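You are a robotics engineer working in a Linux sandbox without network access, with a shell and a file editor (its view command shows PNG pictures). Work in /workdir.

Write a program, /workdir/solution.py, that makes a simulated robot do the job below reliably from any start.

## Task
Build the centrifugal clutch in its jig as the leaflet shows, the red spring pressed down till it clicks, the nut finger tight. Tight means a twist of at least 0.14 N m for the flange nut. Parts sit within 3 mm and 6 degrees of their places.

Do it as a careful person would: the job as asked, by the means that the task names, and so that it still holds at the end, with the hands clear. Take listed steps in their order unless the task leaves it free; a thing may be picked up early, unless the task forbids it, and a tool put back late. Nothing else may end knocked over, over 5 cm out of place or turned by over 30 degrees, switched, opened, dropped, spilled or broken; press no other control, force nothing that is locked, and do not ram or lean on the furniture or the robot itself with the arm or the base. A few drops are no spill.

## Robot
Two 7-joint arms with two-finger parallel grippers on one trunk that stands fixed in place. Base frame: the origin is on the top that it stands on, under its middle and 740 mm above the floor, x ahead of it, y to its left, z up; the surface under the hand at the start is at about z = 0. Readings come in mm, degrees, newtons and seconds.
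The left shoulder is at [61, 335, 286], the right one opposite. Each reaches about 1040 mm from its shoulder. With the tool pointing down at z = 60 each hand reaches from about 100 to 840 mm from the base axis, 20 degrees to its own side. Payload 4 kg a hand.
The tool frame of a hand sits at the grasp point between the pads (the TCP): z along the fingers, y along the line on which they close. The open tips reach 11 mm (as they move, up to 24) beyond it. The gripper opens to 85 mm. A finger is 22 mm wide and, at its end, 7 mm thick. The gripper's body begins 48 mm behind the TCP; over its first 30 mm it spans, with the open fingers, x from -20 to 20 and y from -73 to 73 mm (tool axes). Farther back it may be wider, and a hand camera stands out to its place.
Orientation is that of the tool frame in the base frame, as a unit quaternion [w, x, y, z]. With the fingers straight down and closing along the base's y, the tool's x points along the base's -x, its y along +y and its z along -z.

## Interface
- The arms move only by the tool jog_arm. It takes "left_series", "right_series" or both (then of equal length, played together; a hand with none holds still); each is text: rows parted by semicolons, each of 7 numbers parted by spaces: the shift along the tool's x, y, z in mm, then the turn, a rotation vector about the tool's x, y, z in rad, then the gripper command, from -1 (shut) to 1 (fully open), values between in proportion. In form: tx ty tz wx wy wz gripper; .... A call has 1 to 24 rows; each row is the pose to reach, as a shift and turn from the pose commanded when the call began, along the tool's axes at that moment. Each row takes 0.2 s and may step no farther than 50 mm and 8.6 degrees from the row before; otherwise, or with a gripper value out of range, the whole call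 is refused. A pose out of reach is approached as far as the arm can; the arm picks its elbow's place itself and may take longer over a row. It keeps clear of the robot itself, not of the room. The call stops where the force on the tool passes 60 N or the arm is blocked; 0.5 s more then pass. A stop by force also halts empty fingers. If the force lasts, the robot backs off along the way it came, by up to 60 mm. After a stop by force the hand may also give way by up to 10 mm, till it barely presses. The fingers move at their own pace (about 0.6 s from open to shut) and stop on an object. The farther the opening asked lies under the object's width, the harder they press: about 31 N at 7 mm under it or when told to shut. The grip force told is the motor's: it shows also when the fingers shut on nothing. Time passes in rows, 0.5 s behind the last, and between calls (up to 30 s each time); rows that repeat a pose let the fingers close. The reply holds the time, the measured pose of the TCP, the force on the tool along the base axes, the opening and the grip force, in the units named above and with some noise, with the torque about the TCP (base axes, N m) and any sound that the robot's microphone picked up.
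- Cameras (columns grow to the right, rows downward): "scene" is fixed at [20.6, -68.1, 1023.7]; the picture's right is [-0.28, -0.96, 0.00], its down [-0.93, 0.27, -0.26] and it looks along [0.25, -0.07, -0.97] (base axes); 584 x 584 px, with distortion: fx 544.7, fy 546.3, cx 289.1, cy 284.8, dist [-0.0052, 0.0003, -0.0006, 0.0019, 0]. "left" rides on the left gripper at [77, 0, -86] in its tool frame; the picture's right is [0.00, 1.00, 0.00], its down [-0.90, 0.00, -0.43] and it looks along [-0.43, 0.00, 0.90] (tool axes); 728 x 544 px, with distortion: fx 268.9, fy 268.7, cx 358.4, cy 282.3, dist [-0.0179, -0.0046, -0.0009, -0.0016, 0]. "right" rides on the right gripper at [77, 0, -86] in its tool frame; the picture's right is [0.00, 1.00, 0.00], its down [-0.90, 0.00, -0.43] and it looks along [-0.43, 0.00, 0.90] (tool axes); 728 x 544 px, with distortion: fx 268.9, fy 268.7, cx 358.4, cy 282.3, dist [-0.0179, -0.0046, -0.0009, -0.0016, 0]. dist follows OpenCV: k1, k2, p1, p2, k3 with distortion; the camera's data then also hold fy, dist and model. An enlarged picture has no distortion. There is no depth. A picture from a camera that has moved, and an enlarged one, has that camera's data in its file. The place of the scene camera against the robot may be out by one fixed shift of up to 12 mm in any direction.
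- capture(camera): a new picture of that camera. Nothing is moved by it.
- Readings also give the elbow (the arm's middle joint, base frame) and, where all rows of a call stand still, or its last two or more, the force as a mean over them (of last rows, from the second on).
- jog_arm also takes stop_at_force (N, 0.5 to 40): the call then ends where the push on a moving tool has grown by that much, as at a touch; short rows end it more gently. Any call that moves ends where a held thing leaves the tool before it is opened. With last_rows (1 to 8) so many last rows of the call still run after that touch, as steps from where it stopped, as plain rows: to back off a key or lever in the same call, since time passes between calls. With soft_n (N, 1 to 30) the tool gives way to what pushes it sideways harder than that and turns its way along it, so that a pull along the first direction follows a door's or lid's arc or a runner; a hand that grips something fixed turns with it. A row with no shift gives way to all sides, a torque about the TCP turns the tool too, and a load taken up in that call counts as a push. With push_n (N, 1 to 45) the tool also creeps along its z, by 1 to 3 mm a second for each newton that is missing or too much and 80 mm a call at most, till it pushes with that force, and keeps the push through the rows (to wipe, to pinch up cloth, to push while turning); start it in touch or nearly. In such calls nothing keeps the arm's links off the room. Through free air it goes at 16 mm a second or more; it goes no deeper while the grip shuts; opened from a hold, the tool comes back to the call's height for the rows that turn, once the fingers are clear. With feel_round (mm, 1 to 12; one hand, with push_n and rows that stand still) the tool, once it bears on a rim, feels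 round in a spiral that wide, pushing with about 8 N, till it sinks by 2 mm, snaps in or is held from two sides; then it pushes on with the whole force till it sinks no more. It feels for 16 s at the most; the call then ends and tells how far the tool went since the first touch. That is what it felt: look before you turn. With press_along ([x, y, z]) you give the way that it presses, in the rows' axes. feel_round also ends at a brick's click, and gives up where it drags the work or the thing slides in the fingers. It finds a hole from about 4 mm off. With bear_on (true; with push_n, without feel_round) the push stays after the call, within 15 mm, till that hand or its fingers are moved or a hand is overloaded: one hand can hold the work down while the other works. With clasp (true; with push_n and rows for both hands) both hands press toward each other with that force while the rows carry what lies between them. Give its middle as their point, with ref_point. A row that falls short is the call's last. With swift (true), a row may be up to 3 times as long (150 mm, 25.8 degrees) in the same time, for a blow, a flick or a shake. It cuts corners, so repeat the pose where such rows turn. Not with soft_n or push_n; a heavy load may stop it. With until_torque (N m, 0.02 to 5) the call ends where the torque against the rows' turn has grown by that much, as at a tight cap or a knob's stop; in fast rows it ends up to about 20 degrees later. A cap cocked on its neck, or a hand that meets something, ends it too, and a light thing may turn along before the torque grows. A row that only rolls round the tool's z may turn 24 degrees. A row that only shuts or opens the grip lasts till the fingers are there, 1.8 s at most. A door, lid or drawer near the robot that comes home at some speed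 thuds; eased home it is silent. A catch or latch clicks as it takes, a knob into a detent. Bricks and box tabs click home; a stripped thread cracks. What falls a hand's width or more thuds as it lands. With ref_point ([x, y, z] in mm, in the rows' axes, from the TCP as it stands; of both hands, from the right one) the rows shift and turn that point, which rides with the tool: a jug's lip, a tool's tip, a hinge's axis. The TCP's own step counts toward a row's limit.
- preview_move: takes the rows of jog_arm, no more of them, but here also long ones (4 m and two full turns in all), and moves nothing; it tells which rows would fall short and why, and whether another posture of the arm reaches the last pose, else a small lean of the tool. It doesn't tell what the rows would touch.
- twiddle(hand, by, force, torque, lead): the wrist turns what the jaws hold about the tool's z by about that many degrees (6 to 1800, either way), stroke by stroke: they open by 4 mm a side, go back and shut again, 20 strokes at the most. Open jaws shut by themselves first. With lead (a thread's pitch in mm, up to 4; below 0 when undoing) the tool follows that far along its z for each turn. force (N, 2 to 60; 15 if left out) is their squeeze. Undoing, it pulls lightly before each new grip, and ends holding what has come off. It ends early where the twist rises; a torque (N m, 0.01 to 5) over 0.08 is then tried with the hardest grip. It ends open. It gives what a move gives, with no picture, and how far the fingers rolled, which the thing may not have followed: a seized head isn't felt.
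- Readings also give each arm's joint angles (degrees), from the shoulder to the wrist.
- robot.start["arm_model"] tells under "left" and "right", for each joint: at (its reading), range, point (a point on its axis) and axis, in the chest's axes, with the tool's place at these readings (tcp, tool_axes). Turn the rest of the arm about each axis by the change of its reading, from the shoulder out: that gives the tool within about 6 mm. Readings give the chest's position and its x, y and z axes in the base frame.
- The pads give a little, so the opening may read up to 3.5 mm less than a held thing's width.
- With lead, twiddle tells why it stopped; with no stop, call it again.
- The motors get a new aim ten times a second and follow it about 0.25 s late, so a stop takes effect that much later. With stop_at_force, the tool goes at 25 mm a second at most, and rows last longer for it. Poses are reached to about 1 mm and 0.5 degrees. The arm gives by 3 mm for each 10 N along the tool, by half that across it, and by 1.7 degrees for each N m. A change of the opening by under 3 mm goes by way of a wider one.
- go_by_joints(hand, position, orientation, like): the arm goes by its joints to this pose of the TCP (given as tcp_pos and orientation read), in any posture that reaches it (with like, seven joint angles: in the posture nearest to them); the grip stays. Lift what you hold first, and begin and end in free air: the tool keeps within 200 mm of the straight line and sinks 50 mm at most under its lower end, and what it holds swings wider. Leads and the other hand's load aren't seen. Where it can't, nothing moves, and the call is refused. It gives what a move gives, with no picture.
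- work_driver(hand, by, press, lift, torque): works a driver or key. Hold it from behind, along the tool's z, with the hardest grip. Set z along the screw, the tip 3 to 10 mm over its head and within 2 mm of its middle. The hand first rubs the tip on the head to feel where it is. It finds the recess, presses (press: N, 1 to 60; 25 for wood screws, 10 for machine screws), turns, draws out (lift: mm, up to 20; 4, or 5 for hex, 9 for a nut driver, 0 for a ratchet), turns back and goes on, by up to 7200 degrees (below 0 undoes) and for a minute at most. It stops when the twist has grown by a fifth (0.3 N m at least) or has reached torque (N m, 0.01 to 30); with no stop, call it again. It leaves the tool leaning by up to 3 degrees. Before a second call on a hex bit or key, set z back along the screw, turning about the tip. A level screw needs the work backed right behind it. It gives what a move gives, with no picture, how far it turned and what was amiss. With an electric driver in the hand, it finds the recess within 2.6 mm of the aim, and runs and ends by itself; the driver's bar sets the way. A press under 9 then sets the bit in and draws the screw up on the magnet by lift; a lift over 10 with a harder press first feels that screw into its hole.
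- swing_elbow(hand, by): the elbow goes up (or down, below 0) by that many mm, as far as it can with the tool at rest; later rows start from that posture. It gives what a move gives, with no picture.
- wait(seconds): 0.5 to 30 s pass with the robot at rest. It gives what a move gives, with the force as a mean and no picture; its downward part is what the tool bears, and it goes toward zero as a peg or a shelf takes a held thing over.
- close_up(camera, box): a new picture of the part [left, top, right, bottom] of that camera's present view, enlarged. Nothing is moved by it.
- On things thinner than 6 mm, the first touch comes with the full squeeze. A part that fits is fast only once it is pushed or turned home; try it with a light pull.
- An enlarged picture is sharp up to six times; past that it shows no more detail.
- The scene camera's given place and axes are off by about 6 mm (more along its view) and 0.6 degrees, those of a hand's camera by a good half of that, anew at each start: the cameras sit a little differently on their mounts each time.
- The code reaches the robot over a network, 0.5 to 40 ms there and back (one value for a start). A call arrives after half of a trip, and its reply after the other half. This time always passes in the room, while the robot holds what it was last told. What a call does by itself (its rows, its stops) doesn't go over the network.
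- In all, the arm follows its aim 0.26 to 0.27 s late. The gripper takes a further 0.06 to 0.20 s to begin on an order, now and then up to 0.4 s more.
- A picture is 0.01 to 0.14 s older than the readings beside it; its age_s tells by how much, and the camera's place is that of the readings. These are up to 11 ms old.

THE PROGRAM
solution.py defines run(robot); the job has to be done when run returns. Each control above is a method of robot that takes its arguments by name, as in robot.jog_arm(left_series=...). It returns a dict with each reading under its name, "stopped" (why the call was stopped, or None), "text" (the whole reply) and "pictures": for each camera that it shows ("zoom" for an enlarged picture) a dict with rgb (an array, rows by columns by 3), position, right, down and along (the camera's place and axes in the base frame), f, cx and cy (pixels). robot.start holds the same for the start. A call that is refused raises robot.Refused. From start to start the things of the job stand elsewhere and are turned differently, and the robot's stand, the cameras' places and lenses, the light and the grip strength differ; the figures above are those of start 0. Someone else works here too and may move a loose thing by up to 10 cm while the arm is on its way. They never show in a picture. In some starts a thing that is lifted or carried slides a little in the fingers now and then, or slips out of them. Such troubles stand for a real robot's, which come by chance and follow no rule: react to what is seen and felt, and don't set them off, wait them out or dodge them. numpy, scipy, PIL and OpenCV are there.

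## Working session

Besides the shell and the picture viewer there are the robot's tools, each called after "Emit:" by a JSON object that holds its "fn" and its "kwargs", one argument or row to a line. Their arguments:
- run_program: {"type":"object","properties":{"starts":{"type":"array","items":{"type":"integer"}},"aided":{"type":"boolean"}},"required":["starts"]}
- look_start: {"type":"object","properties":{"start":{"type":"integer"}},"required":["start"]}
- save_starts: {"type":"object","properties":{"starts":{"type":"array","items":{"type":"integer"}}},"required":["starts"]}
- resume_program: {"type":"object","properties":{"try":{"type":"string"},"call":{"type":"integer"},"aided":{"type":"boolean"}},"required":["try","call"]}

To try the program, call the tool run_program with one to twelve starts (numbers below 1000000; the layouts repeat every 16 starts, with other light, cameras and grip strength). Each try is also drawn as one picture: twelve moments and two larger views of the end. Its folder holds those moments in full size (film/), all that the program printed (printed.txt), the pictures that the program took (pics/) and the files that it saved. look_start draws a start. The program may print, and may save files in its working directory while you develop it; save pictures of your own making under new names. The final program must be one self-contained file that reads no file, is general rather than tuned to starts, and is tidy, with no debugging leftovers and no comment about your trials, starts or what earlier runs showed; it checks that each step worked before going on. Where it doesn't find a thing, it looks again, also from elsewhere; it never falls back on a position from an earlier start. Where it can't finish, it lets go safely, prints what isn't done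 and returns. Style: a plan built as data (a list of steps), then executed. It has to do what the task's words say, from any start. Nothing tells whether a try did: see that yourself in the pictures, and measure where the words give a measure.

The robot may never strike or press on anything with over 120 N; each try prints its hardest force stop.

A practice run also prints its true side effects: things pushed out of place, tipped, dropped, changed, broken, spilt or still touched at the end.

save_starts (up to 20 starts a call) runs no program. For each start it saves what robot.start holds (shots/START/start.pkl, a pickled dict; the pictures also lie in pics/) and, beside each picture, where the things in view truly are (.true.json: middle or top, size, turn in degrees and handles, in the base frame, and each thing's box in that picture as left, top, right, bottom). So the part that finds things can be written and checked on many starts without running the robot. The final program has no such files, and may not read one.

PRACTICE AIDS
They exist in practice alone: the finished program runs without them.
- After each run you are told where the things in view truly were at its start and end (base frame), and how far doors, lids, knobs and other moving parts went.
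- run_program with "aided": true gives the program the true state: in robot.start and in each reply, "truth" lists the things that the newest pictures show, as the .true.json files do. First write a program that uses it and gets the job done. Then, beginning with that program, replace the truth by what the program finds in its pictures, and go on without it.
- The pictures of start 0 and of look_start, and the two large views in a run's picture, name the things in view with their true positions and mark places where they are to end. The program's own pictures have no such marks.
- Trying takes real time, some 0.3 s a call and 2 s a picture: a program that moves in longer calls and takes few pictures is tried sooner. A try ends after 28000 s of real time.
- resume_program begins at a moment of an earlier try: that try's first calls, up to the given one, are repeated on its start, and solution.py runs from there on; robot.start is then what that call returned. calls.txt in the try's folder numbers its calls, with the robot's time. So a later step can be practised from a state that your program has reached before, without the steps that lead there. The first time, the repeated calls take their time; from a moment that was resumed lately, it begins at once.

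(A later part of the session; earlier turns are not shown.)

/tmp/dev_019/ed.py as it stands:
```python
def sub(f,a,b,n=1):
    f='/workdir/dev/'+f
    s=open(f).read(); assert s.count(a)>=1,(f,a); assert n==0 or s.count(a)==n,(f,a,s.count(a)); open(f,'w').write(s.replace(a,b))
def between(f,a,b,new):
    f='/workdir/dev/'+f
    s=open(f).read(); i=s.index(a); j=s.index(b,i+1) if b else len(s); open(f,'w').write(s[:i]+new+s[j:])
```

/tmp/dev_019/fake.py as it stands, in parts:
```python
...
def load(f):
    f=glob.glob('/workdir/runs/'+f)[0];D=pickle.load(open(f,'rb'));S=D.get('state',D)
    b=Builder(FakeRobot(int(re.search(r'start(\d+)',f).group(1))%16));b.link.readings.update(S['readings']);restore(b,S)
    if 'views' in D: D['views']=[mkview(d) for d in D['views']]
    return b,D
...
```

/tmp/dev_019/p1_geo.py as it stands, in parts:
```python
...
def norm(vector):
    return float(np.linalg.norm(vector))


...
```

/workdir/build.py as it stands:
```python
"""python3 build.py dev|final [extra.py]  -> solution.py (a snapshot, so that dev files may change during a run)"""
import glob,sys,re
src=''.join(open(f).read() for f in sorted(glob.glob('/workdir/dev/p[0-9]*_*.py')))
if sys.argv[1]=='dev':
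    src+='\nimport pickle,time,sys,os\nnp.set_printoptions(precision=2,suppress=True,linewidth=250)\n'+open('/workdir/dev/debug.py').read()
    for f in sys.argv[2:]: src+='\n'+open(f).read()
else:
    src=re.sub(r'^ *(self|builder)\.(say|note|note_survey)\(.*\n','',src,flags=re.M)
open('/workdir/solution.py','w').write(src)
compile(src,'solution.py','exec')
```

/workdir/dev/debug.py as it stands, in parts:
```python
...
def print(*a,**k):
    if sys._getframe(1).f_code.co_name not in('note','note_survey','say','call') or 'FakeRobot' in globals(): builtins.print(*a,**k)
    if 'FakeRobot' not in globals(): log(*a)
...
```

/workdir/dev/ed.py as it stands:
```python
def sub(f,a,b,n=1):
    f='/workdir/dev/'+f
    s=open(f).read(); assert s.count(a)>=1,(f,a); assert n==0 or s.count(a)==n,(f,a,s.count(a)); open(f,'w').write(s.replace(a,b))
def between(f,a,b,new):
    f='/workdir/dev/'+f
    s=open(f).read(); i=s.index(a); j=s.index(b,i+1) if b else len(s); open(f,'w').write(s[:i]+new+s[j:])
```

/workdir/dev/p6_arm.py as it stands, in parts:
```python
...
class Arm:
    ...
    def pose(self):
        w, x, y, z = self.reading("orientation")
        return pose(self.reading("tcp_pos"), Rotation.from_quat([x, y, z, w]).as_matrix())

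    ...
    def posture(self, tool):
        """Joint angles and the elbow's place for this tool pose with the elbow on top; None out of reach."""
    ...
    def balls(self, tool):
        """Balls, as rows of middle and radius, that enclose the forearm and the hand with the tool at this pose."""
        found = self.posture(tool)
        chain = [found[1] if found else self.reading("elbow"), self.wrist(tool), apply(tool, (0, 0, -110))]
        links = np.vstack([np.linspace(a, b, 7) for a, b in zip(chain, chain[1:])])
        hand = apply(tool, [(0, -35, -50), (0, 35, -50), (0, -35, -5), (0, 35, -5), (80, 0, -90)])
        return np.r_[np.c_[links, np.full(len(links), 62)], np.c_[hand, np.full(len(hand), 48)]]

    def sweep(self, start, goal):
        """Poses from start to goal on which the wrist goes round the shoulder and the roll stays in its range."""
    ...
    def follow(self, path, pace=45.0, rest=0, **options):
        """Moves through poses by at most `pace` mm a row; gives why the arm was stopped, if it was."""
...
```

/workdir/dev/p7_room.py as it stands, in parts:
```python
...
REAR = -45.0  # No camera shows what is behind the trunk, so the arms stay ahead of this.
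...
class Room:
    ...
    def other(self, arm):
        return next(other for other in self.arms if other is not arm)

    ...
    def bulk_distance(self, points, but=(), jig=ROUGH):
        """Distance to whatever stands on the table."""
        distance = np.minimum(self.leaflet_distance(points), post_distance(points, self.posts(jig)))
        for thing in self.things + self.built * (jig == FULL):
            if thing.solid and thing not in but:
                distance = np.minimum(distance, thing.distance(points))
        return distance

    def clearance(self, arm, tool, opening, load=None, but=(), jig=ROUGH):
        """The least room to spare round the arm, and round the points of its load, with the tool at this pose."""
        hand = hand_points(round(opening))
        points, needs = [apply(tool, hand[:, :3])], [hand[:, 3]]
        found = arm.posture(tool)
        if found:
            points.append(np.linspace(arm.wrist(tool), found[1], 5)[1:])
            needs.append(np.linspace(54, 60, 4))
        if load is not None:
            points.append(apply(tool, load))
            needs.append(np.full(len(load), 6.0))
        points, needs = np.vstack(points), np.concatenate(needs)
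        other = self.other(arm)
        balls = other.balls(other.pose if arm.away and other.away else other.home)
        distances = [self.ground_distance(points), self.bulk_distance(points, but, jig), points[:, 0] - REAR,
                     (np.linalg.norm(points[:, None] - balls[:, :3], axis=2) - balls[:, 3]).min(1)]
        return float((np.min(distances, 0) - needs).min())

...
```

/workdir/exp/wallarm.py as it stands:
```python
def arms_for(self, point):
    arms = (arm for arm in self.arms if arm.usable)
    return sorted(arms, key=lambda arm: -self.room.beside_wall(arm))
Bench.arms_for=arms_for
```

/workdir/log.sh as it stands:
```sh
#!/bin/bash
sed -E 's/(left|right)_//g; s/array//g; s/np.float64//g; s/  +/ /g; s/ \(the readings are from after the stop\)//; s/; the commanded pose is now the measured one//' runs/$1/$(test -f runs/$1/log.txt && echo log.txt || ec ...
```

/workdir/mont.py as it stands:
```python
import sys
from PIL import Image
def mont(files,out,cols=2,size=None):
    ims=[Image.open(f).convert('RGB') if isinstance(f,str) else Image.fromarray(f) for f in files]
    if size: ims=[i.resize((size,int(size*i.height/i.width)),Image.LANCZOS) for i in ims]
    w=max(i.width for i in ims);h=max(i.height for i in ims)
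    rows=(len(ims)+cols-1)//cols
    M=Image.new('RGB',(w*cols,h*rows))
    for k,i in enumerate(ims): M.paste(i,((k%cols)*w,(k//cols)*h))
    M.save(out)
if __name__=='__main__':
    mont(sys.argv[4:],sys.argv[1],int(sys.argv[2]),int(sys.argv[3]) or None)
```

```bash
cd /workdir; sed -i 's/key=lambda arm: -self.room/key=lambda arm: not self.room/' exp/wallarm.py; python3 build.py dev exp/wallarm.py; cat > /tmp/f.py <<'E'
exec(open('/workdir/dev/fake.py').read())
b,D=load('023_start52/state0091.pkl')
print([a.name for a in b.arms_for(np.array([450,20,0.]))])
exec(open('/workdir/exp/wallarm.py').read())
print([a.name for a in b.arms_for(np.array([450,20,0.]))])
a=b.arms[0]
a.follow=lambda *p,**k:None
a.straighten=lambda t:print('straighten')
print(b.room.follow(a,a.sweep(a.pose,a.home)))
E
python3 /tmp/f.py
```

```text
['right', 'left']
['left', 'right']
   elbow 209 247 [46.4, 33.8, 11.5, 89.8, -5.2, 60.9, 24.3] c0
   elbow 188 247 [46.4, 33.8, 11.5, 89.8, -5.2, 60.9, 24.3] c0
   elbow 169 247 [46.4, 33.8, 11.5, 89.8, -5.2, 60.9, 24.3] c0
   elbow 151 247 [46.4, 33.8, 11.5, 89.8, -5.2, 60.9, 24.3] c0
   elbow 135 247 [46.4, 33.8, 11.5, 89.8, -5.2, 60.9, 24.3] c0
   elbow 121 247 [46.4, 33.8, 11.5, 89.8, -5.2, 60.9, 24.3] c0
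   elbow 109 247 [46.4, 33.8, 11.5, 89.8, -5.2, 60.9, 24.3] c0
   elbow 99 247 [46.4, 33.8, 11.5, 89.8, -5.2, 60.9, 24.3] c0
   elbow 92 247 [46.4, 33.8, 11.5, 89.8, -5.2, 60.9, 24.3] c0
   elbow 87 247 [46.4, 33.8, 11.5, 89.8, -5.2, 60.9, 24.3] c0
   elbow 84 247 [46.4, 33.8, 11.5, 89.8, -5.2, 60.9, 24.3] c0
   elbow 84 247 [46.4, 33.8, 11.5, 89.8, -5.2, 60.9, 24.3] c0
None
```

Emit:
{"fn": "run_program", "kwargs": {
  "starts": [52,51,58]
}}

```text
start 52: the program ran to its end; ended at 1225 s after 1062 calls; force stops 0; side effects: none; picture: runs/027_start52/film.png
truly, at the start (base frame, mm): clutch shoe middle [333.0, 143.0, 22.0], turned -102.0 degrees; clutch shoe middle [432.0, -134.0, 16.0], turned -83.0 degrees; clutch shoe middle [556.0, -56.0, 22.0], turned 28.0 degrees; three-cornered shoe cover middle [230.0, -23.0, 24.0], turned 0.0 degrees; drum spacer middle [330.0, 49.0, 18.0], turned -89.0 degrees; bronze bush middle [545.0, 28.0, 23.0], turned 148.0 degrees; sprocket drum middle [700.0, -141.0, 31.0], turned -34.0 degrees; drum washer middle [680.0, -40.0, 24.0], turned 0.0 degrees; red garter spring middle [230.0, 75.0, 26.0], turned 0.0 degrees; flange nut middle [590.0, 124.0, 20.0], turned 34.0 degrees; clutch leaflet middle [508.0, 295.0, 133.0], turned 0.0 degrees; clutch back plate middle [450.0, 20.0, 63.0], turned 0.0 degrees; clutch board middle [450.0, 30.0, 14.0], turned 0.0 degrees
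truly, at the end (base frame, mm): clutch shoe middle [444.0, 0.0, 61.0], turned -149.0 degrees; clutch shoe middle [471.0, 24.0, 61.0], turned -29.0 degrees; clutch shoe middle [436.0, 35.0, 61.0], turned 92.0 degrees; three-cornered shoe cover middle [450.0, 26.0, 70.0], turned 1.0 degrees; drum spacer middle [450.0, 20.0, 76.0], turned -95.0 degrees; bronze bush middle [450.0, 20.0, 89.0], turned 139.0 degrees; sprocket drum middle [450.0, 20.0, 75.0], turned -44.0 degrees; drum washer middle [450.0, 20.0, 99.0], turned -9.0 degrees; red garter spring middle [450.0, 20.0, 66.0], turned -78.0 degrees; flange nut middle [450.0, 20.0, 106.0], turned 148.0 degrees; clutch leaflet middle [508.0, 295.0, 133.0], turned 0.0 degrees; clutch back plate middle [450.0, 20.0, 63.0], turned 1.0 degrees
Done: first shoe.
Done: second shoe.
Done: third shoe.
Done: red spring.
Done: cover.
Done: spacer.
Done: bush.
Done: drum.
Done: washer.
Done: flange nut.

start 51: the program ran to its end; ended at 1411 s after 1240 calls; force stops 0; side effects: none; picture: runs/027_start51/film.png
truly, at the start (base frame, mm): clutch shoe middle [207.0, -91.0, 22.0], turned 4.0 degrees; clutch shoe middle [473.0, 141.0, 22.0], turned 131.0 degrees; clutch shoe middle [402.0, -151.0, 8.0], turned 36.0 degrees; three-cornered shoe cover middle [230.0, -23.0, 24.0], turned 0.0 degrees; drum spacer middle [522.0, 10.0, 18.0], turned -42.0 degrees; bronze bush middle [518.0, 50.0, 23.0], turned -85.0 degrees; sprocket drum middle [658.0, 88.0, 36.0], turned 36.0 degrees; drum washer middle [680.0, -40.0, 24.0], turned 0.0 degrees; red garter spring middle [230.0, 75.0, 26.0], turned 0.0 degrees; flange nut middle [739.0, -82.0, 20.0], turned 40.0 degrees; clutch leaflet middle [441.0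, 308.0, 133.0], turned -1.0 degrees; clutch back plate middle [450.0, 20.0, 63.0], turned 0.0 degrees; clutch board middle [450.0, 30.0, 14.0], turned 0.0 degrees
truly, at the end (base frame, mm): clutch shoe middle [436.0, 36.0, 61.0], turned 90.0 degrees; clutch shoe middle [470.0, 24.0, 61.0], turned -31.0 degrees; clutch shoe middle [443.0, 0.0, 61.0], turned -150.0 degrees; three-cornered shoe cover middle [450.0, 28.0, 70.0], turned -1.0 degrees; drum spacer middle [449.0, 20.0, 76.0], turned 9.0 degrees; bronze bush middle [450.0, 20.0, 89.0], turned -79.0 degrees; sprocket drum middle [450.0, 20.0, 75.0], turned 30.0 degrees; drum washer middle [450.0, 20.0, 99.0], turned -10.0 degrees; red garter spring middle [450.0, 20.0, 66.0], turned 15.0 degrees; flange nut middle [450.0, 20.0, 106.0], turned 89.0 degrees; clutch leaflet middle [441.0, 308.0, 133.0], turned -1.0 degrees; clutch back plate middle [450.0, 20.0, 63.0], turned 0.0 degrees
Done: first shoe.
second shoe: the shoe is not in the fingers.
Done: second shoe.
Done: third shoe.
Done: red spring.
Done: cover.
Done: spacer.
Done: bush.
Done: drum.
Done: washer.
Done: flange nut.

start 58: the program ran to its end; ended at 1673 s after 1430 calls; force stops 0; side effects: none; picture: runs/027_start58/film.png
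truly, at the start (base frame, mm): clutch shoe middle [354.0, 153.0, 22.0], turned 58.0 degrees; clutch shoe middle [582.0, 175.0, 22.0], turned -93.0 degrees; clutch shoe middle [490.0, 129.0, 22.0], turned 115.0 degrees; three-cornered shoe cover middle [230.0, -23.0, 24.0], turned 0.0 degrees; drum spacer middle [427.0, -152.0, 4.0], turned 79.0 degrees; bronze bush middle [748.0, -82.0, 23.0], turned -51.0 degrees; sprocket drum middle [593.0, 52.0, 36.0], turned -128.0 degrees; drum washer middle [680.0, -40.0, 24.0], turned 0.0 degrees; red garter spring middle [230.0, 75.0, 26.0], turned 0.0 degrees; flange nut middle [767.0, 64.0, 20.0], turned -45.0 degrees; clutch leaflet middle [450.0, 310.0, 133.0], turned 0.0 degrees; clutch back plate middle [450.0, 20.0, 63.0], turned 0.0 degrees; clutch board middle [450.0, 30.0, 14.0], turned 0.0 degrees
truly, at the end (base frame, mm): clutch shoe middle [437.0, 36.0, 61.0], turned 89.0 degrees; clutch shoe middle [470.0, 24.0, 61.0], turned -32.0 degrees; clutch shoe middle [443.0, 0.0, 61.0], turned -151.0 degrees; three-cornered shoe cover middle [456.0, 16.0, 70.0], turned -122.0 degrees; drum spacer middle [450.0, 20.0, 76.0], turned 94.0 degrees; bronze bush middle [450.0, 20.0, 89.0], turned -51.0 degrees; sprocket drum middle [450.0, 20.0, 75.0], turned -121.0 degrees; drum washer middle [450.0, 20.0, 99.0], turned -13.0 degrees; red garter spring middle [450.0, 20.0, 66.0], turned 7.0 degrees; flange nut middle [450.0, 20.0, 106.0], turned -148.0 degrees; clutch leaflet middle [450.0, 310.0, 133.0], turned 0.0 degrees; clutch back plate middle [450.0, 20.0, 63.0], turned -1.0 degrees
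Done: first shoe.
second shoe: the shoe doesn't slide on.
Done: second shoe.
Done: third shoe.
Done: red spring.
Done: cover.
Done: spacer.
Done: bush.
Done: drum.
Done: washer.
Done: flange nut.
```

```bash
cd /workdir; for s in 52 51 58; do echo == $s; grep -c "elbow [0-9]" runs/027_start$s/log.txt; grep "elbow [0-9]" runs/027_start$s/log.txt | sort -k3 -n | head -4; grep -B1 "elbow back" runs/027_start$s/log.txt | grep -v '^--' | cut -c1-200 | head -40; grep -c "elbow back" runs/027_start$s/log.txt; grep -o "hardest press[^|]*" runs/027_start$s/log.txt | tail -1; grep '!!' runs/027_start$s/log.txt | cut -c1-150; done
```

```text
== 52
615
   elbow 104 72 [-4.4, 16.6, -17.6, 141.2, -46.8, 18.1, 106.0] c288
   elbow 85 74 [26.5, -2.1, 26.0, 101.2, 1.0, 80.8, 89.2] c818
   elbow 85 75 [16.9, -1.9, 16.7, 101.4, 0.4, 80.4, 89.6] c1061
   elbow 85 76 [13.0, -2.0, 12.7, 101.7, 0.7, 80.1, 89.5] c913
   elbow 91 79 [0.8, 6.2, -8.9, 97.2, -1.8, 77.0, 83.8] c6
   elbow back 88 [-0.22  0.47  0.25 -0.16  0.05  0.06] [7.1, 5.9, -1.6, 97.7, -2.7, 76.8, 85.0] c7
   elbow 136 115 [17.4, 18.1, -8.2, 89.9, -4.8, 70.3, 73.9] c12
   elbow back 128 [ 0.66 -0.04 -0.04  0.04 -0.04 -0.08] [22.4, 17.7, -1.7, 90.3, -6.7, 70.3, 75.7] c13
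   elbow 184 159 [21.9, 27.3, -10.3, 79.6, -6.3, 76.0, 97.3] c21
   elbow back 179 [ 0.45  0.07  0.8   0.07 -0.08 -0.19] [29.1, 26.7, 1.1, 80.0, -11.5, 76.6, 101.6] c22
   elbow 116 102 [16.9, 8.0, -7.3, 106.4, -6.8, 68.0, 108.8] c151
   elbow back 114 [ 0.31 -0.43  0.02  0.15  0.1  -0.03] [22.3, 7.8, -0.7, 106.4, -8.2, 68.3, 110.0] c152
   elbow 113 88 [3.7, 17.6, -12.0, 134.6, -31.7, 22.3, 85.7] c286
   elbow back 103 [-0.09  0.04  0.39 -0.25  0.09 -0.06] [11.9, 17.1, -2.2, 134.6, -37.7, 24.5, 91.7] c287
   elbow 104 72 [-4.4, 16.6, -17.6, 141.2, -46.8, 18.1, 106.0] c288
   elbow back 96 [-0.01  0.21 -0.1   0.14 -0.16 -0.12] [8.8, 15.8, -1.5, 141.9, -56.2, 21.9, 116.3] c289
   elbow 264 206 [28.0, 41.3, -25.8, 93.9, 7.6, 48.0, 65.2] c405
   elbow back 253 [-0.12  0.05 -0.02 -0.06  0.12  0.13] [42.3, 38.2, -2.5, 94.5, -12.7, 48.7, 82.5] c406
   elbow 244 210 [31.6, 37.3, -12.5, 100.1, -14.2, 46.5, 102.9] c409
   elbow back 236 [-0.06 -0.5  -0.35 -0.19  0.03  0.21] [38.3, 36.6, -2.3, 100.2, -22.0, 48.3, 109.8] c410
   elbow 244 213 [35.6, 33.5, -15.0, 95.3, 9.7, 52.6, 5.7] c614
   elbow back 238 [-0.11 -0.1  -0.    0.11 -0.33  0.03] [44.7, 32.5, -1.3, 95.6, 0.7, 52.4, 13.6] c615
   elbow 168 148 [25.5, 23.0, -8.3, 111.7, -7.1, 30.8, 31.3] c631
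   elbow back 154 [ 0.27 -0.06 -0.49  0.03 -0.38  0.11] [30.2, 22.5, -1.9, 111.9, -12.4, 31.4, 36.2] c632
   elbow 165 140 [26.0, 20.3, -11.7, 130.8, -15.4, 15.3, 42.5] c650
   elbow back 157 [ 0.52 -0.19  0.19  0.01 -0.22 -0.13] [33.4, 19.8, -2.3, 130.8, -27.2, 16.9, 54.3] c651
   elbow 163 115 [14.5, 21.7, -24.5, 139.6, -36.9, 2.6, 67.0] c652
   elbow back 157 [ 0.35 -0.05 -0.08  0.06 -0.27 -0.2 ] [32.2, 19.4, -2.9, 139.6, -72.2, 10.1, 101.6] c653
   elbow 85 74 [26.5, -2.1, 26.0, 101.2, 1.0, 80.8, 89.2] c818
   elbow back 80 [-0.6  -0.2   0.   -0.24 -0.08 -0.08] [8.2, -1.4, 8.2, 100.9, 0.3, 80.8, 89.9] c819
   elbow 114 100 [4.3, 46.9, -2.7, 79.3, -22.7, 57.8, 107.6] c971
   elbow back 111 [-0.19  0.32 -0.07  0.   -0.03 -0.27] [6.4, 46.7, 1.1, 79.3, -25.6, 58.8, 109.7] c972
   elbow 201 140 [16.5, 33.4, -26.9, 90.7, 11.2, 56.1, 49.0] c1033
   elbow back 198 [-0.32 -0.04 -0.01 -0.03 -0.11 -0.01] [33.6, 30.5, 0.2, 91.3, -6.9, 55.8, 64.3] c1034
   elbow 153 123 [14.5, 27.3, -9.7, 100.5, -21.2, 48.8, 89.0] c1037
   elbow back 139 [ 0.1  -0.45 -0.3   0.35 -0.03 -0.1 ] [18.6, 26.9, -3.7, 100.5, -24.7, 50.0, 92.0] c1038
16
   !! heard: snap c557
   !! twiddle the twist at the wrist rose to the torque asked for c1028
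   !! twiddle the twist at the wrist rose to the torque asked for c1029
== 51
752
   elbow 75 73 [26.1, -4.6, -3.9, 118.4, -8.8, 68.1, 107.5] c149
   elbow 76 75 [27.3, -3.4, -5.7, 117.3, -8.6, 67.8, 100.3] c148
   elbow 78 77 [28.2, -2.9, -7.0, 117.1, -9.1, 66.1, 95.3] c147
   elbow 81 78 [29.7, -2.2, -8.9, 116.0, -8.4, 65.6, 87.5] c146
   elbow 95 81 [-4.1, 6.0, -14.3, 97.5, -1.2, 76.7, 83.3] c6
   elbow back 88 [-0.45  0.61  0.44  0.09  0.08  0.16] [8.6, 5.3, -0.1, 98.3, -2.8, 76.5, 85.1] c7
   elbow 151 129 [20.6, 19.0, -8.2, 90.0, -5.6, 68.5, 72.4] c13
   elbow back 142 [ 0.36  0.08 -0.2   0.13  0.12  0.03] [25.0, 18.8, -2.4, 90.2, -7.4, 68.4, 74.0] c14
   elbow 195 168 [23.4, 30.3, -11.3, 75.9, -6.9, 79.2, 109.6] c23
   elbow back 188 [ 0.34  0.09 -0.19  0.18 -0.05 -0.04] [29.9, 29.6, -0.2, 76.0, -12.3, 80.3, 114.1] c24
   elbow 126 109 [5.8, 25.0, -4.6, 122.1, -37.8, 25.2, 87.9] c290
   elbow back 115 [ 0.3   0.36  0.13 -0.02  0.12  0.07] [7.3, 25.0, -2.3, 121.9, -39.6, 26.2, 90.1] c291
   elbow 191 164 [22.2, 26.8, -10.3, 121.5, 38.0, 18.4, 118.4] c389
   elbow back 178 [-0.61 -0.11  0.03 -0.07  0.4   0.  ] [28.6, 26.3, -2.0, 121.5, 27.0, 16.7, 128.4] c390
   elbow 126 110 [5.8, 21.6, -7.0, 88.2, 1.6, 69.7, 4.8] c1005
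   elbow back 114 [-0.18 -0.28  0.07  0.17 -0.05  0.05] [9.3, 21.3, -1.9, 88.3, -0.4, 69.9, 6.7] c1006
   elbow 110 97 [2.6, 14.0, -5.7, 93.4, 0.8, 72.5, 33.3] c1010
   elbow back 102 [ 0.26 -0.44  0.15  0.01 -0.25 -0.02] [6.1, 13.8, -1.2, 93.7, -0.4, 72.3, 34.5] c1011
   elbow 114 98 [4.1, 11.8, -8.3, 103.0, -9.3, 64.8, 85.9] c1048
   elbow back 106 [-0.06 -0.14  0.43  0.08 -0.   -0.23] [9.8, 11.4, -1.5, 103.3, -10.9, 65.0, 87.6] c1049
   elbow 145 126 [12.9, 21.6, -6.7, 102.5, -18.3, 53.8, 88.9] c1053
   elbow back 139 [-0.64  0.46 -0.06 -0.17  0.05  0.01] [17.4, 21.6, -0.6, 102.2, -21.0, 55.3, 91.2] c1054
   elbow 253 210 [28.7, 36.6, -16.9, 103.5, -12.9, 36.5, 80.9] c1141
   elbow back 253 [ 0.23  0.04 -0.55  0.04 -0.23 -0.03] [40.9, 34.9, 0.8, 103.9, -28.6, 39.9, 94.5] c1142
   elbow 223 170 [20.4, 33.3, -24.4, 89.1, 12.7, 58.1, 45.5] c1210
   elbow back 220 [ 0.14  0.4   0.08 -0.11  0.07  0.11] [36.3, 30.8, 1.2, 90.0, -4.2, 57.3, 59.7] c1211
   elbow 179 157 [20.4, 27.3, -7.0, 97.4, -16.1, 51.1, 80.0] c1214
   elbow back 172 [ 0.19 -0.21 -0.67 -0.04  0.    0.1 ] [24.3, 27.2, -1.1, 97.5, -19.6, 52.0, 83.6] c1215
12
   !! heard: snap c665
   !! twiddle the twist at the wrist rose to the torque asked for c1205
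   !! twiddle the twist at the wrist rose to the torque asked for c1206
== 58
868
   elbow 78 71 [31.5, -2.7, 1.8, 115.9, -8.3, 68.9, 106.7] c144
   elbow 82 76 [34.1, -1.4, -1.2, 114.5, -8.5, 67.3, 93.1] c142
   elbow 79 77 [32.8, -2.0, 0.2, 114.8, -8.3, 68.5, 99.7] c143
   elbow 88 79 [20.2, -1.9, 19.6, 101.3, 0.7, 80.4, 89.2] c99
   elbow 192 166 [22.5, 31.1, -10.9, 74.3, -7.2, 80.0, 110.0] c21
   elbow back 182 [ 0.15 -0.3  -0.13 -0.06  0.22 -0.2 ] [26.8, 31.0, -3.5, 74.0, -10.9, 80.9, 112.8] c22
   elbow 214 186 [31.8, 25.9, -14.1, 108.3, 8.5, 46.7, 26.7] c259
   elbow back 205 [-0.05  0.26  0.01 -0.05 -0.1  -0.18] [41.1, 24.9, -1.3, 108.8, 0.8, 46.2, 34.2] c260
   elbow 225 194 [31.2, 28.9, -13.6, 116.4, 5.5, 33.1, 60.9] c279
   elbow back 217 [-0.45  0.46 -0.    0.05 -0.23 -0.17] [39.2, 28.0, -2.8, 116.9, -4.2, 32.9, 70.3] c280
   elbow 191 163 [22.7, 26.4, -12.1, 119.5, -13.2, 31.5, 85.3] c282
   elbow back 182 [-0.31  0.41  0.34 -0.26  0.07  0.19] [29.6, 25.7, -2.8, 119.5, -20.7, 33.0, 92.7] c283
   elbow 161 134 [14.5, 24.3, -10.2, 122.6, -30.3, 34.3, 107.3] c285
   elbow back 151 [ 0.1   0.08  0.12 -0.21 -0.08 -0.11] [20.4, 24.0, -2.7, 122.7, -34.9, 36.0, 111.8] c286
   elbow 172 144 [19.9, 22.2, -13.4, 115.1, -5.6, 28.6, 29.5] c578
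   elbow back 167 [ 0.45  0.5  -0.46  0.09  0.06  0.17] [29.5, 21.0, -1.2, 115.6, -14.7, 29.2, 38.1] c579
   elbow 254 219 [35.7, 31.8, -45.2, 113.6, 35.8, 47.2, 68.7] c799
   elbow back 251 [ 0.    0.47  0.01 -0.22 -0.03 -0.17] [65.8, 24.1, -2.8, 114.5, 6.7, 40.1, 96.9] c800
   elbow 136 118 [8.6, 28.6, -5.3, 74.6, -4.2, 73.1, -27.9] c992
   elbow back 131 [ 0.27  0.17 -0.08  0.02 -0.3  -0.3 ] [11.8, 28.4, 0.1, 74.9, -7.0, 73.2, -25.8] c993
   elbow 119 103 [5.9, 21.6, -4.7, 82.3, -3.3, 73.5, -0.1] c997
   elbow back 114 [ 0.32  0.25  0.24  0.05  0.2  -0.06] [8.9, 21.0, -0.2, 83.3, -5.3, 72.9, 1.4] c998
   elbow 104 89 [1.8, 12.7, -4.8, 91.0, -2.3, 74.8, 34.7] c1003
   elbow back 94 [-0.32  0.02  0.48  0.02  0.03  0.15] [4.2, 12.4, -1.4, 91.4, -3.1, 74.6, 35.5] c1004
   elbow 111 97 [3.4, 12.3, -8.3, 103.3, -9.7, 64.2, 87.0] c1045
   elbow back 109 [-0.29  0.2  -0.27  0.13  0.27 -0.16] [10.2, 12.0, 0.1, 103.2, -11.7, 64.8, 89.1] c1046
   elbow 166 144 [15.1, 28.6, -8.0, 99.9, -22.1, 49.0, 90.2] c1052
   elbow back 154 [-0.44  0.05 -0.2  -0.08 -0.08 -0.01] [19.2, 28.3, -2.1, 100.0, -25.7, 50.1, 93.8] c1053
   elbow 165 144 [10.3, 48.5, -4.6, 67.4, -19.3, 67.0, 102.1] c1070
   elbow back 153 [ 0.37  0.35 -0.05 -0.05  0.11  0.03] [11.5, 48.3, -2.3, 67.6, -21.0, 67.4, 103.2] c1071
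   elbow 176 146 [24.1, 20.3, -13.8, 133.6, -16.3, 12.7, 44.0] c1348
   elbow back 169 [ 0.12  0.33 -0.24 -0.12  0.03 -0.3 ] [34.1, 19.3, -1.2, 134.0, -33.9, 15.0, 61.7] c1349
   elbow 166 133 [19.2, 19.0, -17.1, 138.3, -42.5, 7.7, 73.4] c1350
   elbow back 157 [-0.05  0.25 -0.35 -0.01 -0.09 -0.02] [31.3, 17.8, -2.3, 138.9, -62.3, 11.8, 92.9] c1351
   elbow 219 166 [19.2, 33.7, -24.8, 88.9, 11.4, 58.4, 45.1] c1400
   elbow back 211 [ 0.05  0.23  0.21 -0.32 -0.17  0.09] [33.5, 31.3, -1.9, 89.3, -3.5, 58.0, 57.6] c1401
   elbow 176 151 [17.1, 28.1, -10.2, 96.1, -14.4, 51.9, 79.3] c1404
   elbow back 168 [ 0.29  0.08 -0.01 -0.01  0.25  0.16] [23.0, 27.7, -1.7, 96.2, -19.6, 53.1, 83.7] c1405
17
   !! heard: snap c732
   !! twiddle the twist at the wrist rose to the torque asked for c1395
   !! twiddle the twist at the wrist rose to the torque asked for c1396
```

```bash
cd /workdir; ./log.sh 027_start58 200 | grep -v "elbow" | sed -n '/== second shoe/,/== third/p'; echo; ./log.sh 027_start51 200 | grep -v "elbow" | sed -n '/== second shoe/,/== third/p'
```

```text
== second shoe c368
 9 c388 t735 inspect shoe {'shoe': 0.72} at [354.4 153.7 21.2] tilt 0.0
 10 c393 t743 before shoe left jig=True open=71.9 (97.68057491448765, ([ 0., -0., 0.])) 0.72 at [354.2 153.8 21.4] tilt 0.1
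 descent False -1.84 False [0.6, -0.1, 0.7] [0.81 2.3 1.84] c396
 closed 58.1 57.9 22.7 [-0.6, -0.7, 0.1] c397
 in hand [0.73 0.74] across 0.1 tipped 0.3 spin 0.0 slid False [0.12 0.02 0.04] [-0.18 0.01 0.39] 58.1 c409
 11 c409 t764 held shoe at [437.1 36.4 131.9] tilt 0.1
 jig [-0.15 0.59 -0. -0. -0. -0.03] 0.68 c410
 tap [0 0] 18.31 [-0.55 0.59 -0. 0.32 -0.12 0.11] c418
 down True 6.81 [0.4, 0.6, 1.3] c419
 in hand [0.73 0.74] across 0.0 tipped 0.3 spin 0.1 slid False [-0.03 -0. 0.04] [-0.31 -0.01 0.36] 58.1 c425
 12 c425 t799 held shoe at [436.1 36.1 132.2] tilt 0.2
 jig [-0.18 -0.15 0. 0. -0. -0.01] 0.68 c426
 tap [0 0] 17.97 [ 0.02 0.27 -0.01 -0.23 -0.11 0.09] c432
 down True 6.47 [-0.6, 1.0, 1.5] c433
 in hand [0.73 0.74] across 0.0 tipped 0.3 spin 0.1 slid False [-0.03 -0.01 0.03] [-0.27 -0.01 0.31] 58.1 c439
 13 c439 t827 held shoe at [437.2 36.4 131.8] tilt 0.1
 jig [ 0.11 -0.12 0. 0. -0. 0.3 ] 0.68 c440
 tap [0 0] 21.24 [ 0.14 -0.46 -0. -0.27 -0.09 -0.13] c447
 tap [0 0] 16.44 [-0.3 -0.71 -0. -0.31 -0.19 -0.03] c451
 down True 6.54 [-1.0, 0.7, -0.1] c452
second shoe: the shoe doesn't slide on.
 in hand [0.73 0.74] across 0.1 tipped 0.2 spin 0.0 slid False [-0.06 0.05 0.05] [-0.3 0.05 0.35] 58.1 c481
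 14 c481 t893 held shoe at [329.7 50.3 47.1] tilt 0.1
 15 c503 t999 onjig shoe 0.55 at None tilt None
 16 c521 t1037 inspect shoe {'shoe': 0.73} at [331.3 50.4 22. ] tilt 0.4
 17 c527 t1046 before shoe left jig=True open=71.9 (-110.14828806859184, ([ 0., -0., 0.])) 0.74 at [331. 50.2 21.7] tilt 0.2
 descent False 1.32 False [0.3, 0.5, 0.3] [ 0.34 -0.33 -1.32] c529
 closed 57.9 57.9 21.9 [-0.2, 0.0, 1.1] c530
 in hand [0.7 0.73] across 0.1 tipped 0.5 spin 0.3 slid False [0.04 0.05 0.08] [-0.53 0.03 0.74] 57.9 c556
 18 c556 t1085 held shoe at [436.3 35.6 133.1] tilt 0.3
 jig [ 0.24 -0.11 -0. -0. -0. -0.23] 0.68 c557
 tap [0 0] 21.54 [-0.08 -0.96 0.01 0.12 0.19 -0.09] c565
 tap [0 0] 17.42 [-0.42 -0.08 -0.01 -0.12 -0.32 0.31] c570
 down True 3.12 [0.2, 0.1, 0.2] c571
 seen 0 0.78 [-0.34 -0.33 -0.64] 0.3 0.3 c591
 19 c591 t1135 seated shoe 0.7849098746811844 at [436.1 35.3 60.6] tilt 0.3
Done: second shoe.
== third shoe c591

== second shoe c283
 6 c302 t618 inspect shoe {'shoe': 0.76} at [472.9 141. 22.2] tilt 0.6
 7 c313 t633 before shoe left jig=True open=71.9 (170.80344390621119, ([ 0., -0., 0.])) 0.72 at [473.1 141.1 21.9] tilt 0.1
 descent False 0.12 False [-0.2, 0.4, -0.4] [ 0.34 -0.49 -0.12] c317
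 closed 58.1 57.9 34.8 [0.3, -0.1, 0.2] c318
second shoe: the shoe is not in the fingers.
 8 c330 t663 survey 1: shoe 1.01 [472 140 22]; drum 0.99 [658 88 36]; shoe 0.93 [ 401 -151 8]; washer 0.88 [678 -41 27]; cover 0.75 [230 -26 16]; nut 0.75 [739 -83 20]; bush 0.71 [518 49 23]; spring 0
 9 c348 t691 inspect shoe {'shoe': 0.75} at [472.7 140.9 22.3] tilt 0.2
 10 c377 t723 before shoe left jig=False open=71.9 (-9.957627022754485, ([ -3.46, -19.7 , 0. ])) 0.76 at [472.4 140.8 21.8] tilt 0.3
 descent False -0.39 False [0.0, -1.0, -0.4] [ 1.17 -0.06 0.39] c383
 closed 58.2 57.9 35.8 [-0.4, 0.5, 0.8] c384
 in hand [0.64 0.68] across 0.4 tipped 1.0 spin -0.0 slid False [ 0.11 -0.42 0.06] [-0.64 -0.31 1.09] 58.2 c423
 11 c423 t780 held shoe at [328.9 -50.2 47.1] tilt 0.2
 12 c452 t819 inspect shoe {'shoe': 0.72} at [329.3 -51. 22.3] tilt 2.8
 13 c457 t827 before shoe left jig=True open=71.9 (160.24384991451652, ([ 0., -0., 0.])) 0.71 at [329.3 -50.9 21.8] tilt 0.5
 descent False -0.25 False [0.2, -0.3, -0.4] [-0.92 0.43 0.25] c463
 closed 58.1 57.9 35.6 [0.4, -0.4, 0.1] c464
 in hand [0.7 0.72] across 0.4 tipped 0.9 spin 0.0 slid False [-0.09 -0.36 0.04] [-0.51 -0.32 0.6 ] 58.1 c477
 14 c477 t853 held shoe at [469.4 24.5 132.8] tilt 0.1
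 jig [ 0.01 0.14 -0. -0. -0. 0.03] 0.68 c478
 tap [0 0] 21.66 [-0. 0.51 0. -0.09 -0.15 0.32] c483
 tap [0 0] 16.86 [-0.04 -0.42 0. -0.09 -0.15 0.2 ] c489
 down True 4.86 [-0.4, -0.3, 0.3] c490
 seen 0 0.77 [ 0.53 -0.03 -0.12] 2.0 -0.5 c509
 15 c509 t903 seated shoe 0.7667236361540534 at [471. 24.5 61.1] tilt 2.0
Done: second shoe.
== third shoe c509
```

```bash
cd /workdir; python3 - <<'E'
exec(open('/workdir/dev/ed.py').read())
sub('p7_room.py','''        """The least room to spare round the arm, and round the points of its load, with the tool at this pose."""
''','''        """The least room to spare round the arm, and round the points of its load, with the tool at this pose.
        The elbow needs the more, the more the forearm is rolled, as it then strays from its planned place."""
''')
sub('p7_room.py','''            needs.append(np.linspace(54, 60, 4))
''','''            needs.append([54, 56, 58, 66 + 0.7 * abs(found[0][4])])
''')
E
cat > /tmp/g.py <<'E'
exec(open('/workdir/dev/fake.py').read())
# how does the new elbow allowance bear on poses that were really used?
for d in sorted(glob.glob('/workdir/runs/023_start*'))+sorted(glob.glob('/workdir/runs/022_start*')):
    fs=sorted(glob.glob(d+'/n*.pkl'))
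    b,D=load(fs[0][len('/workdir/runs/'):]);worst=(1e9,)
    for f in fs:
        S=pickle.load(open(f,'rb'))['state'];b.link.readings.update(S['readings'])
        for a in b.arms:
            fd=a.posture(a.pose)
            if not fd: continue
            e=fd[1][None];o=b.room.other(a);balls=o.balls(o.home)
            dist=min(b.room.bulk_distance(e)[0],e[0,0]-REAR,(np.linalg.norm(e-balls[:,:3],axis=1)-balls[:,3]).min())
            worst=min(worst,(round(dist-66-0.7*abs(fd[0][4])),a.name,f[-24:],fd[0].round().tolist()))
    print(d[-12:],worst,[round(b.room.clearance(a,a.home,85)) for a in b.arms])
E
python3 /tmp/g.py
```

```text
/023_start47 (0, 'left', '_start47/n001_survey.pkl', [63.0, -11.0, 0.0, 123.0, 5.0, 61.0, -31.0]) [30, 30]
/023_start48 (0, 'left', 'rt48/n051_before_nut.pkl', [79.0, 49.0, 0.0, 76.0, 0.0, 56.0, 4.0]) [30, 30]
/023_start49 (-3, 'left', '_start49/n001_survey.pkl', [78.0, -26.0, 0.0, 130.0, 8.0, 74.0, -73.0]) [30, 30]
/023_start51 (28, 'left', '/n014_inspect_spring.pkl', [0.0, -1.0, 0.0, 101.0, 0.0, 80.0, 89.0]) [29, 30]
/023_start52 (18, 'left', '/n017_inspect_spring.pkl', [0.0, -1.0, 0.0, 101.0, 0.0, 80.0, 90.0]) [18, 30]
/023_start53 (-4, 'left', '_start53/n001_survey.pkl', [76.0, -22.0, 0.0, 130.0, 8.0, 74.0, -102.0]) [30, 30]
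/023_start55 (8, 'left', '_start55/n001_survey.pkl', [23.0, -4.0, 0.0, 116.0, -8.0, 69.0, 105.0]) [30, 30]
/023_start57 (10, 'left', 't57/n017_before_shoe.pkl', [77.0, 37.0, 0.0, 106.0, -21.0, 31.0, -76.0]) [30, 30]
/023_start59 (14, 'left', '_start59/n001_survey.pkl', [15.0, -3.0, 0.0, 117.0, -7.0, 71.0, 125.0]) [30, 30]
/023_start61 (3, 'left', '_start61/n001_survey.pkl', [-9.0, -4.0, 0.0, 118.0, -5.0, 73.0, 142.0]) [30, 30]
/023_start62 (-5, 'right', '_start62/n050_survey.pkl', [32.0, -6.0, 0.0, 120.0, -8.0, 62.0, 60.0]) [30, 30]
/023_start66 (-20, 'right', 'tart66/n055_held_nut.pkl', [76.0, 43.0, 0.0, 103.0, 52.0, 39.0, -119.0]) [30, 30]
/022_start34 (-4, 'left', '_start34/n001_survey.pkl', [71.0, -16.0, 0.0, 126.0, 8.0, 74.0, -118.0]) [30, 30]
/022_start40 (-6, 'left', '_start40/n001_survey.pkl', [77.0, -25.0, 0.0, 131.0, 8.0, 71.0, -73.0]) [30, 30]
/022_start45 (-1, 'left', '_start45/n001_survey.pkl', [-9.0, -5.0, 0.0, 118.0, -5.0, 73.0, 142.0]) [30, 30]
/022_start50 (-3, 'left', '_start50/n001_survey.pkl', [76.0, -22.0, 0.0, 131.0, 8.0, 73.0, -105.0]) [30, 30]
/022_start54 (-3, 'left', '54/n035_inspect_drum.pkl', [80.0, 45.0, 0.0, 73.0, -1.0, 66.0, -19.0]) [30, 30]
/022_start56 (-2, 'left', '_start56/n001_survey.pkl', [78.0, -24.0, 0.0, 131.0, 8.0, 71.0, -76.0]) [30, 30]
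/022_start58 (30, 'left', '/n022_inspect_spacer.pkl', [0.0, -1.0, 0.0, 101.0, 0.0, 81.0, 90.0]) [29, 30]
/022_start60 (-2, 'left', 't60/n039_before_bush.pkl', [79.0, 48.0, 0.0, 81.0, 0.0, 51.0, 117.0]) [30, 30]
```

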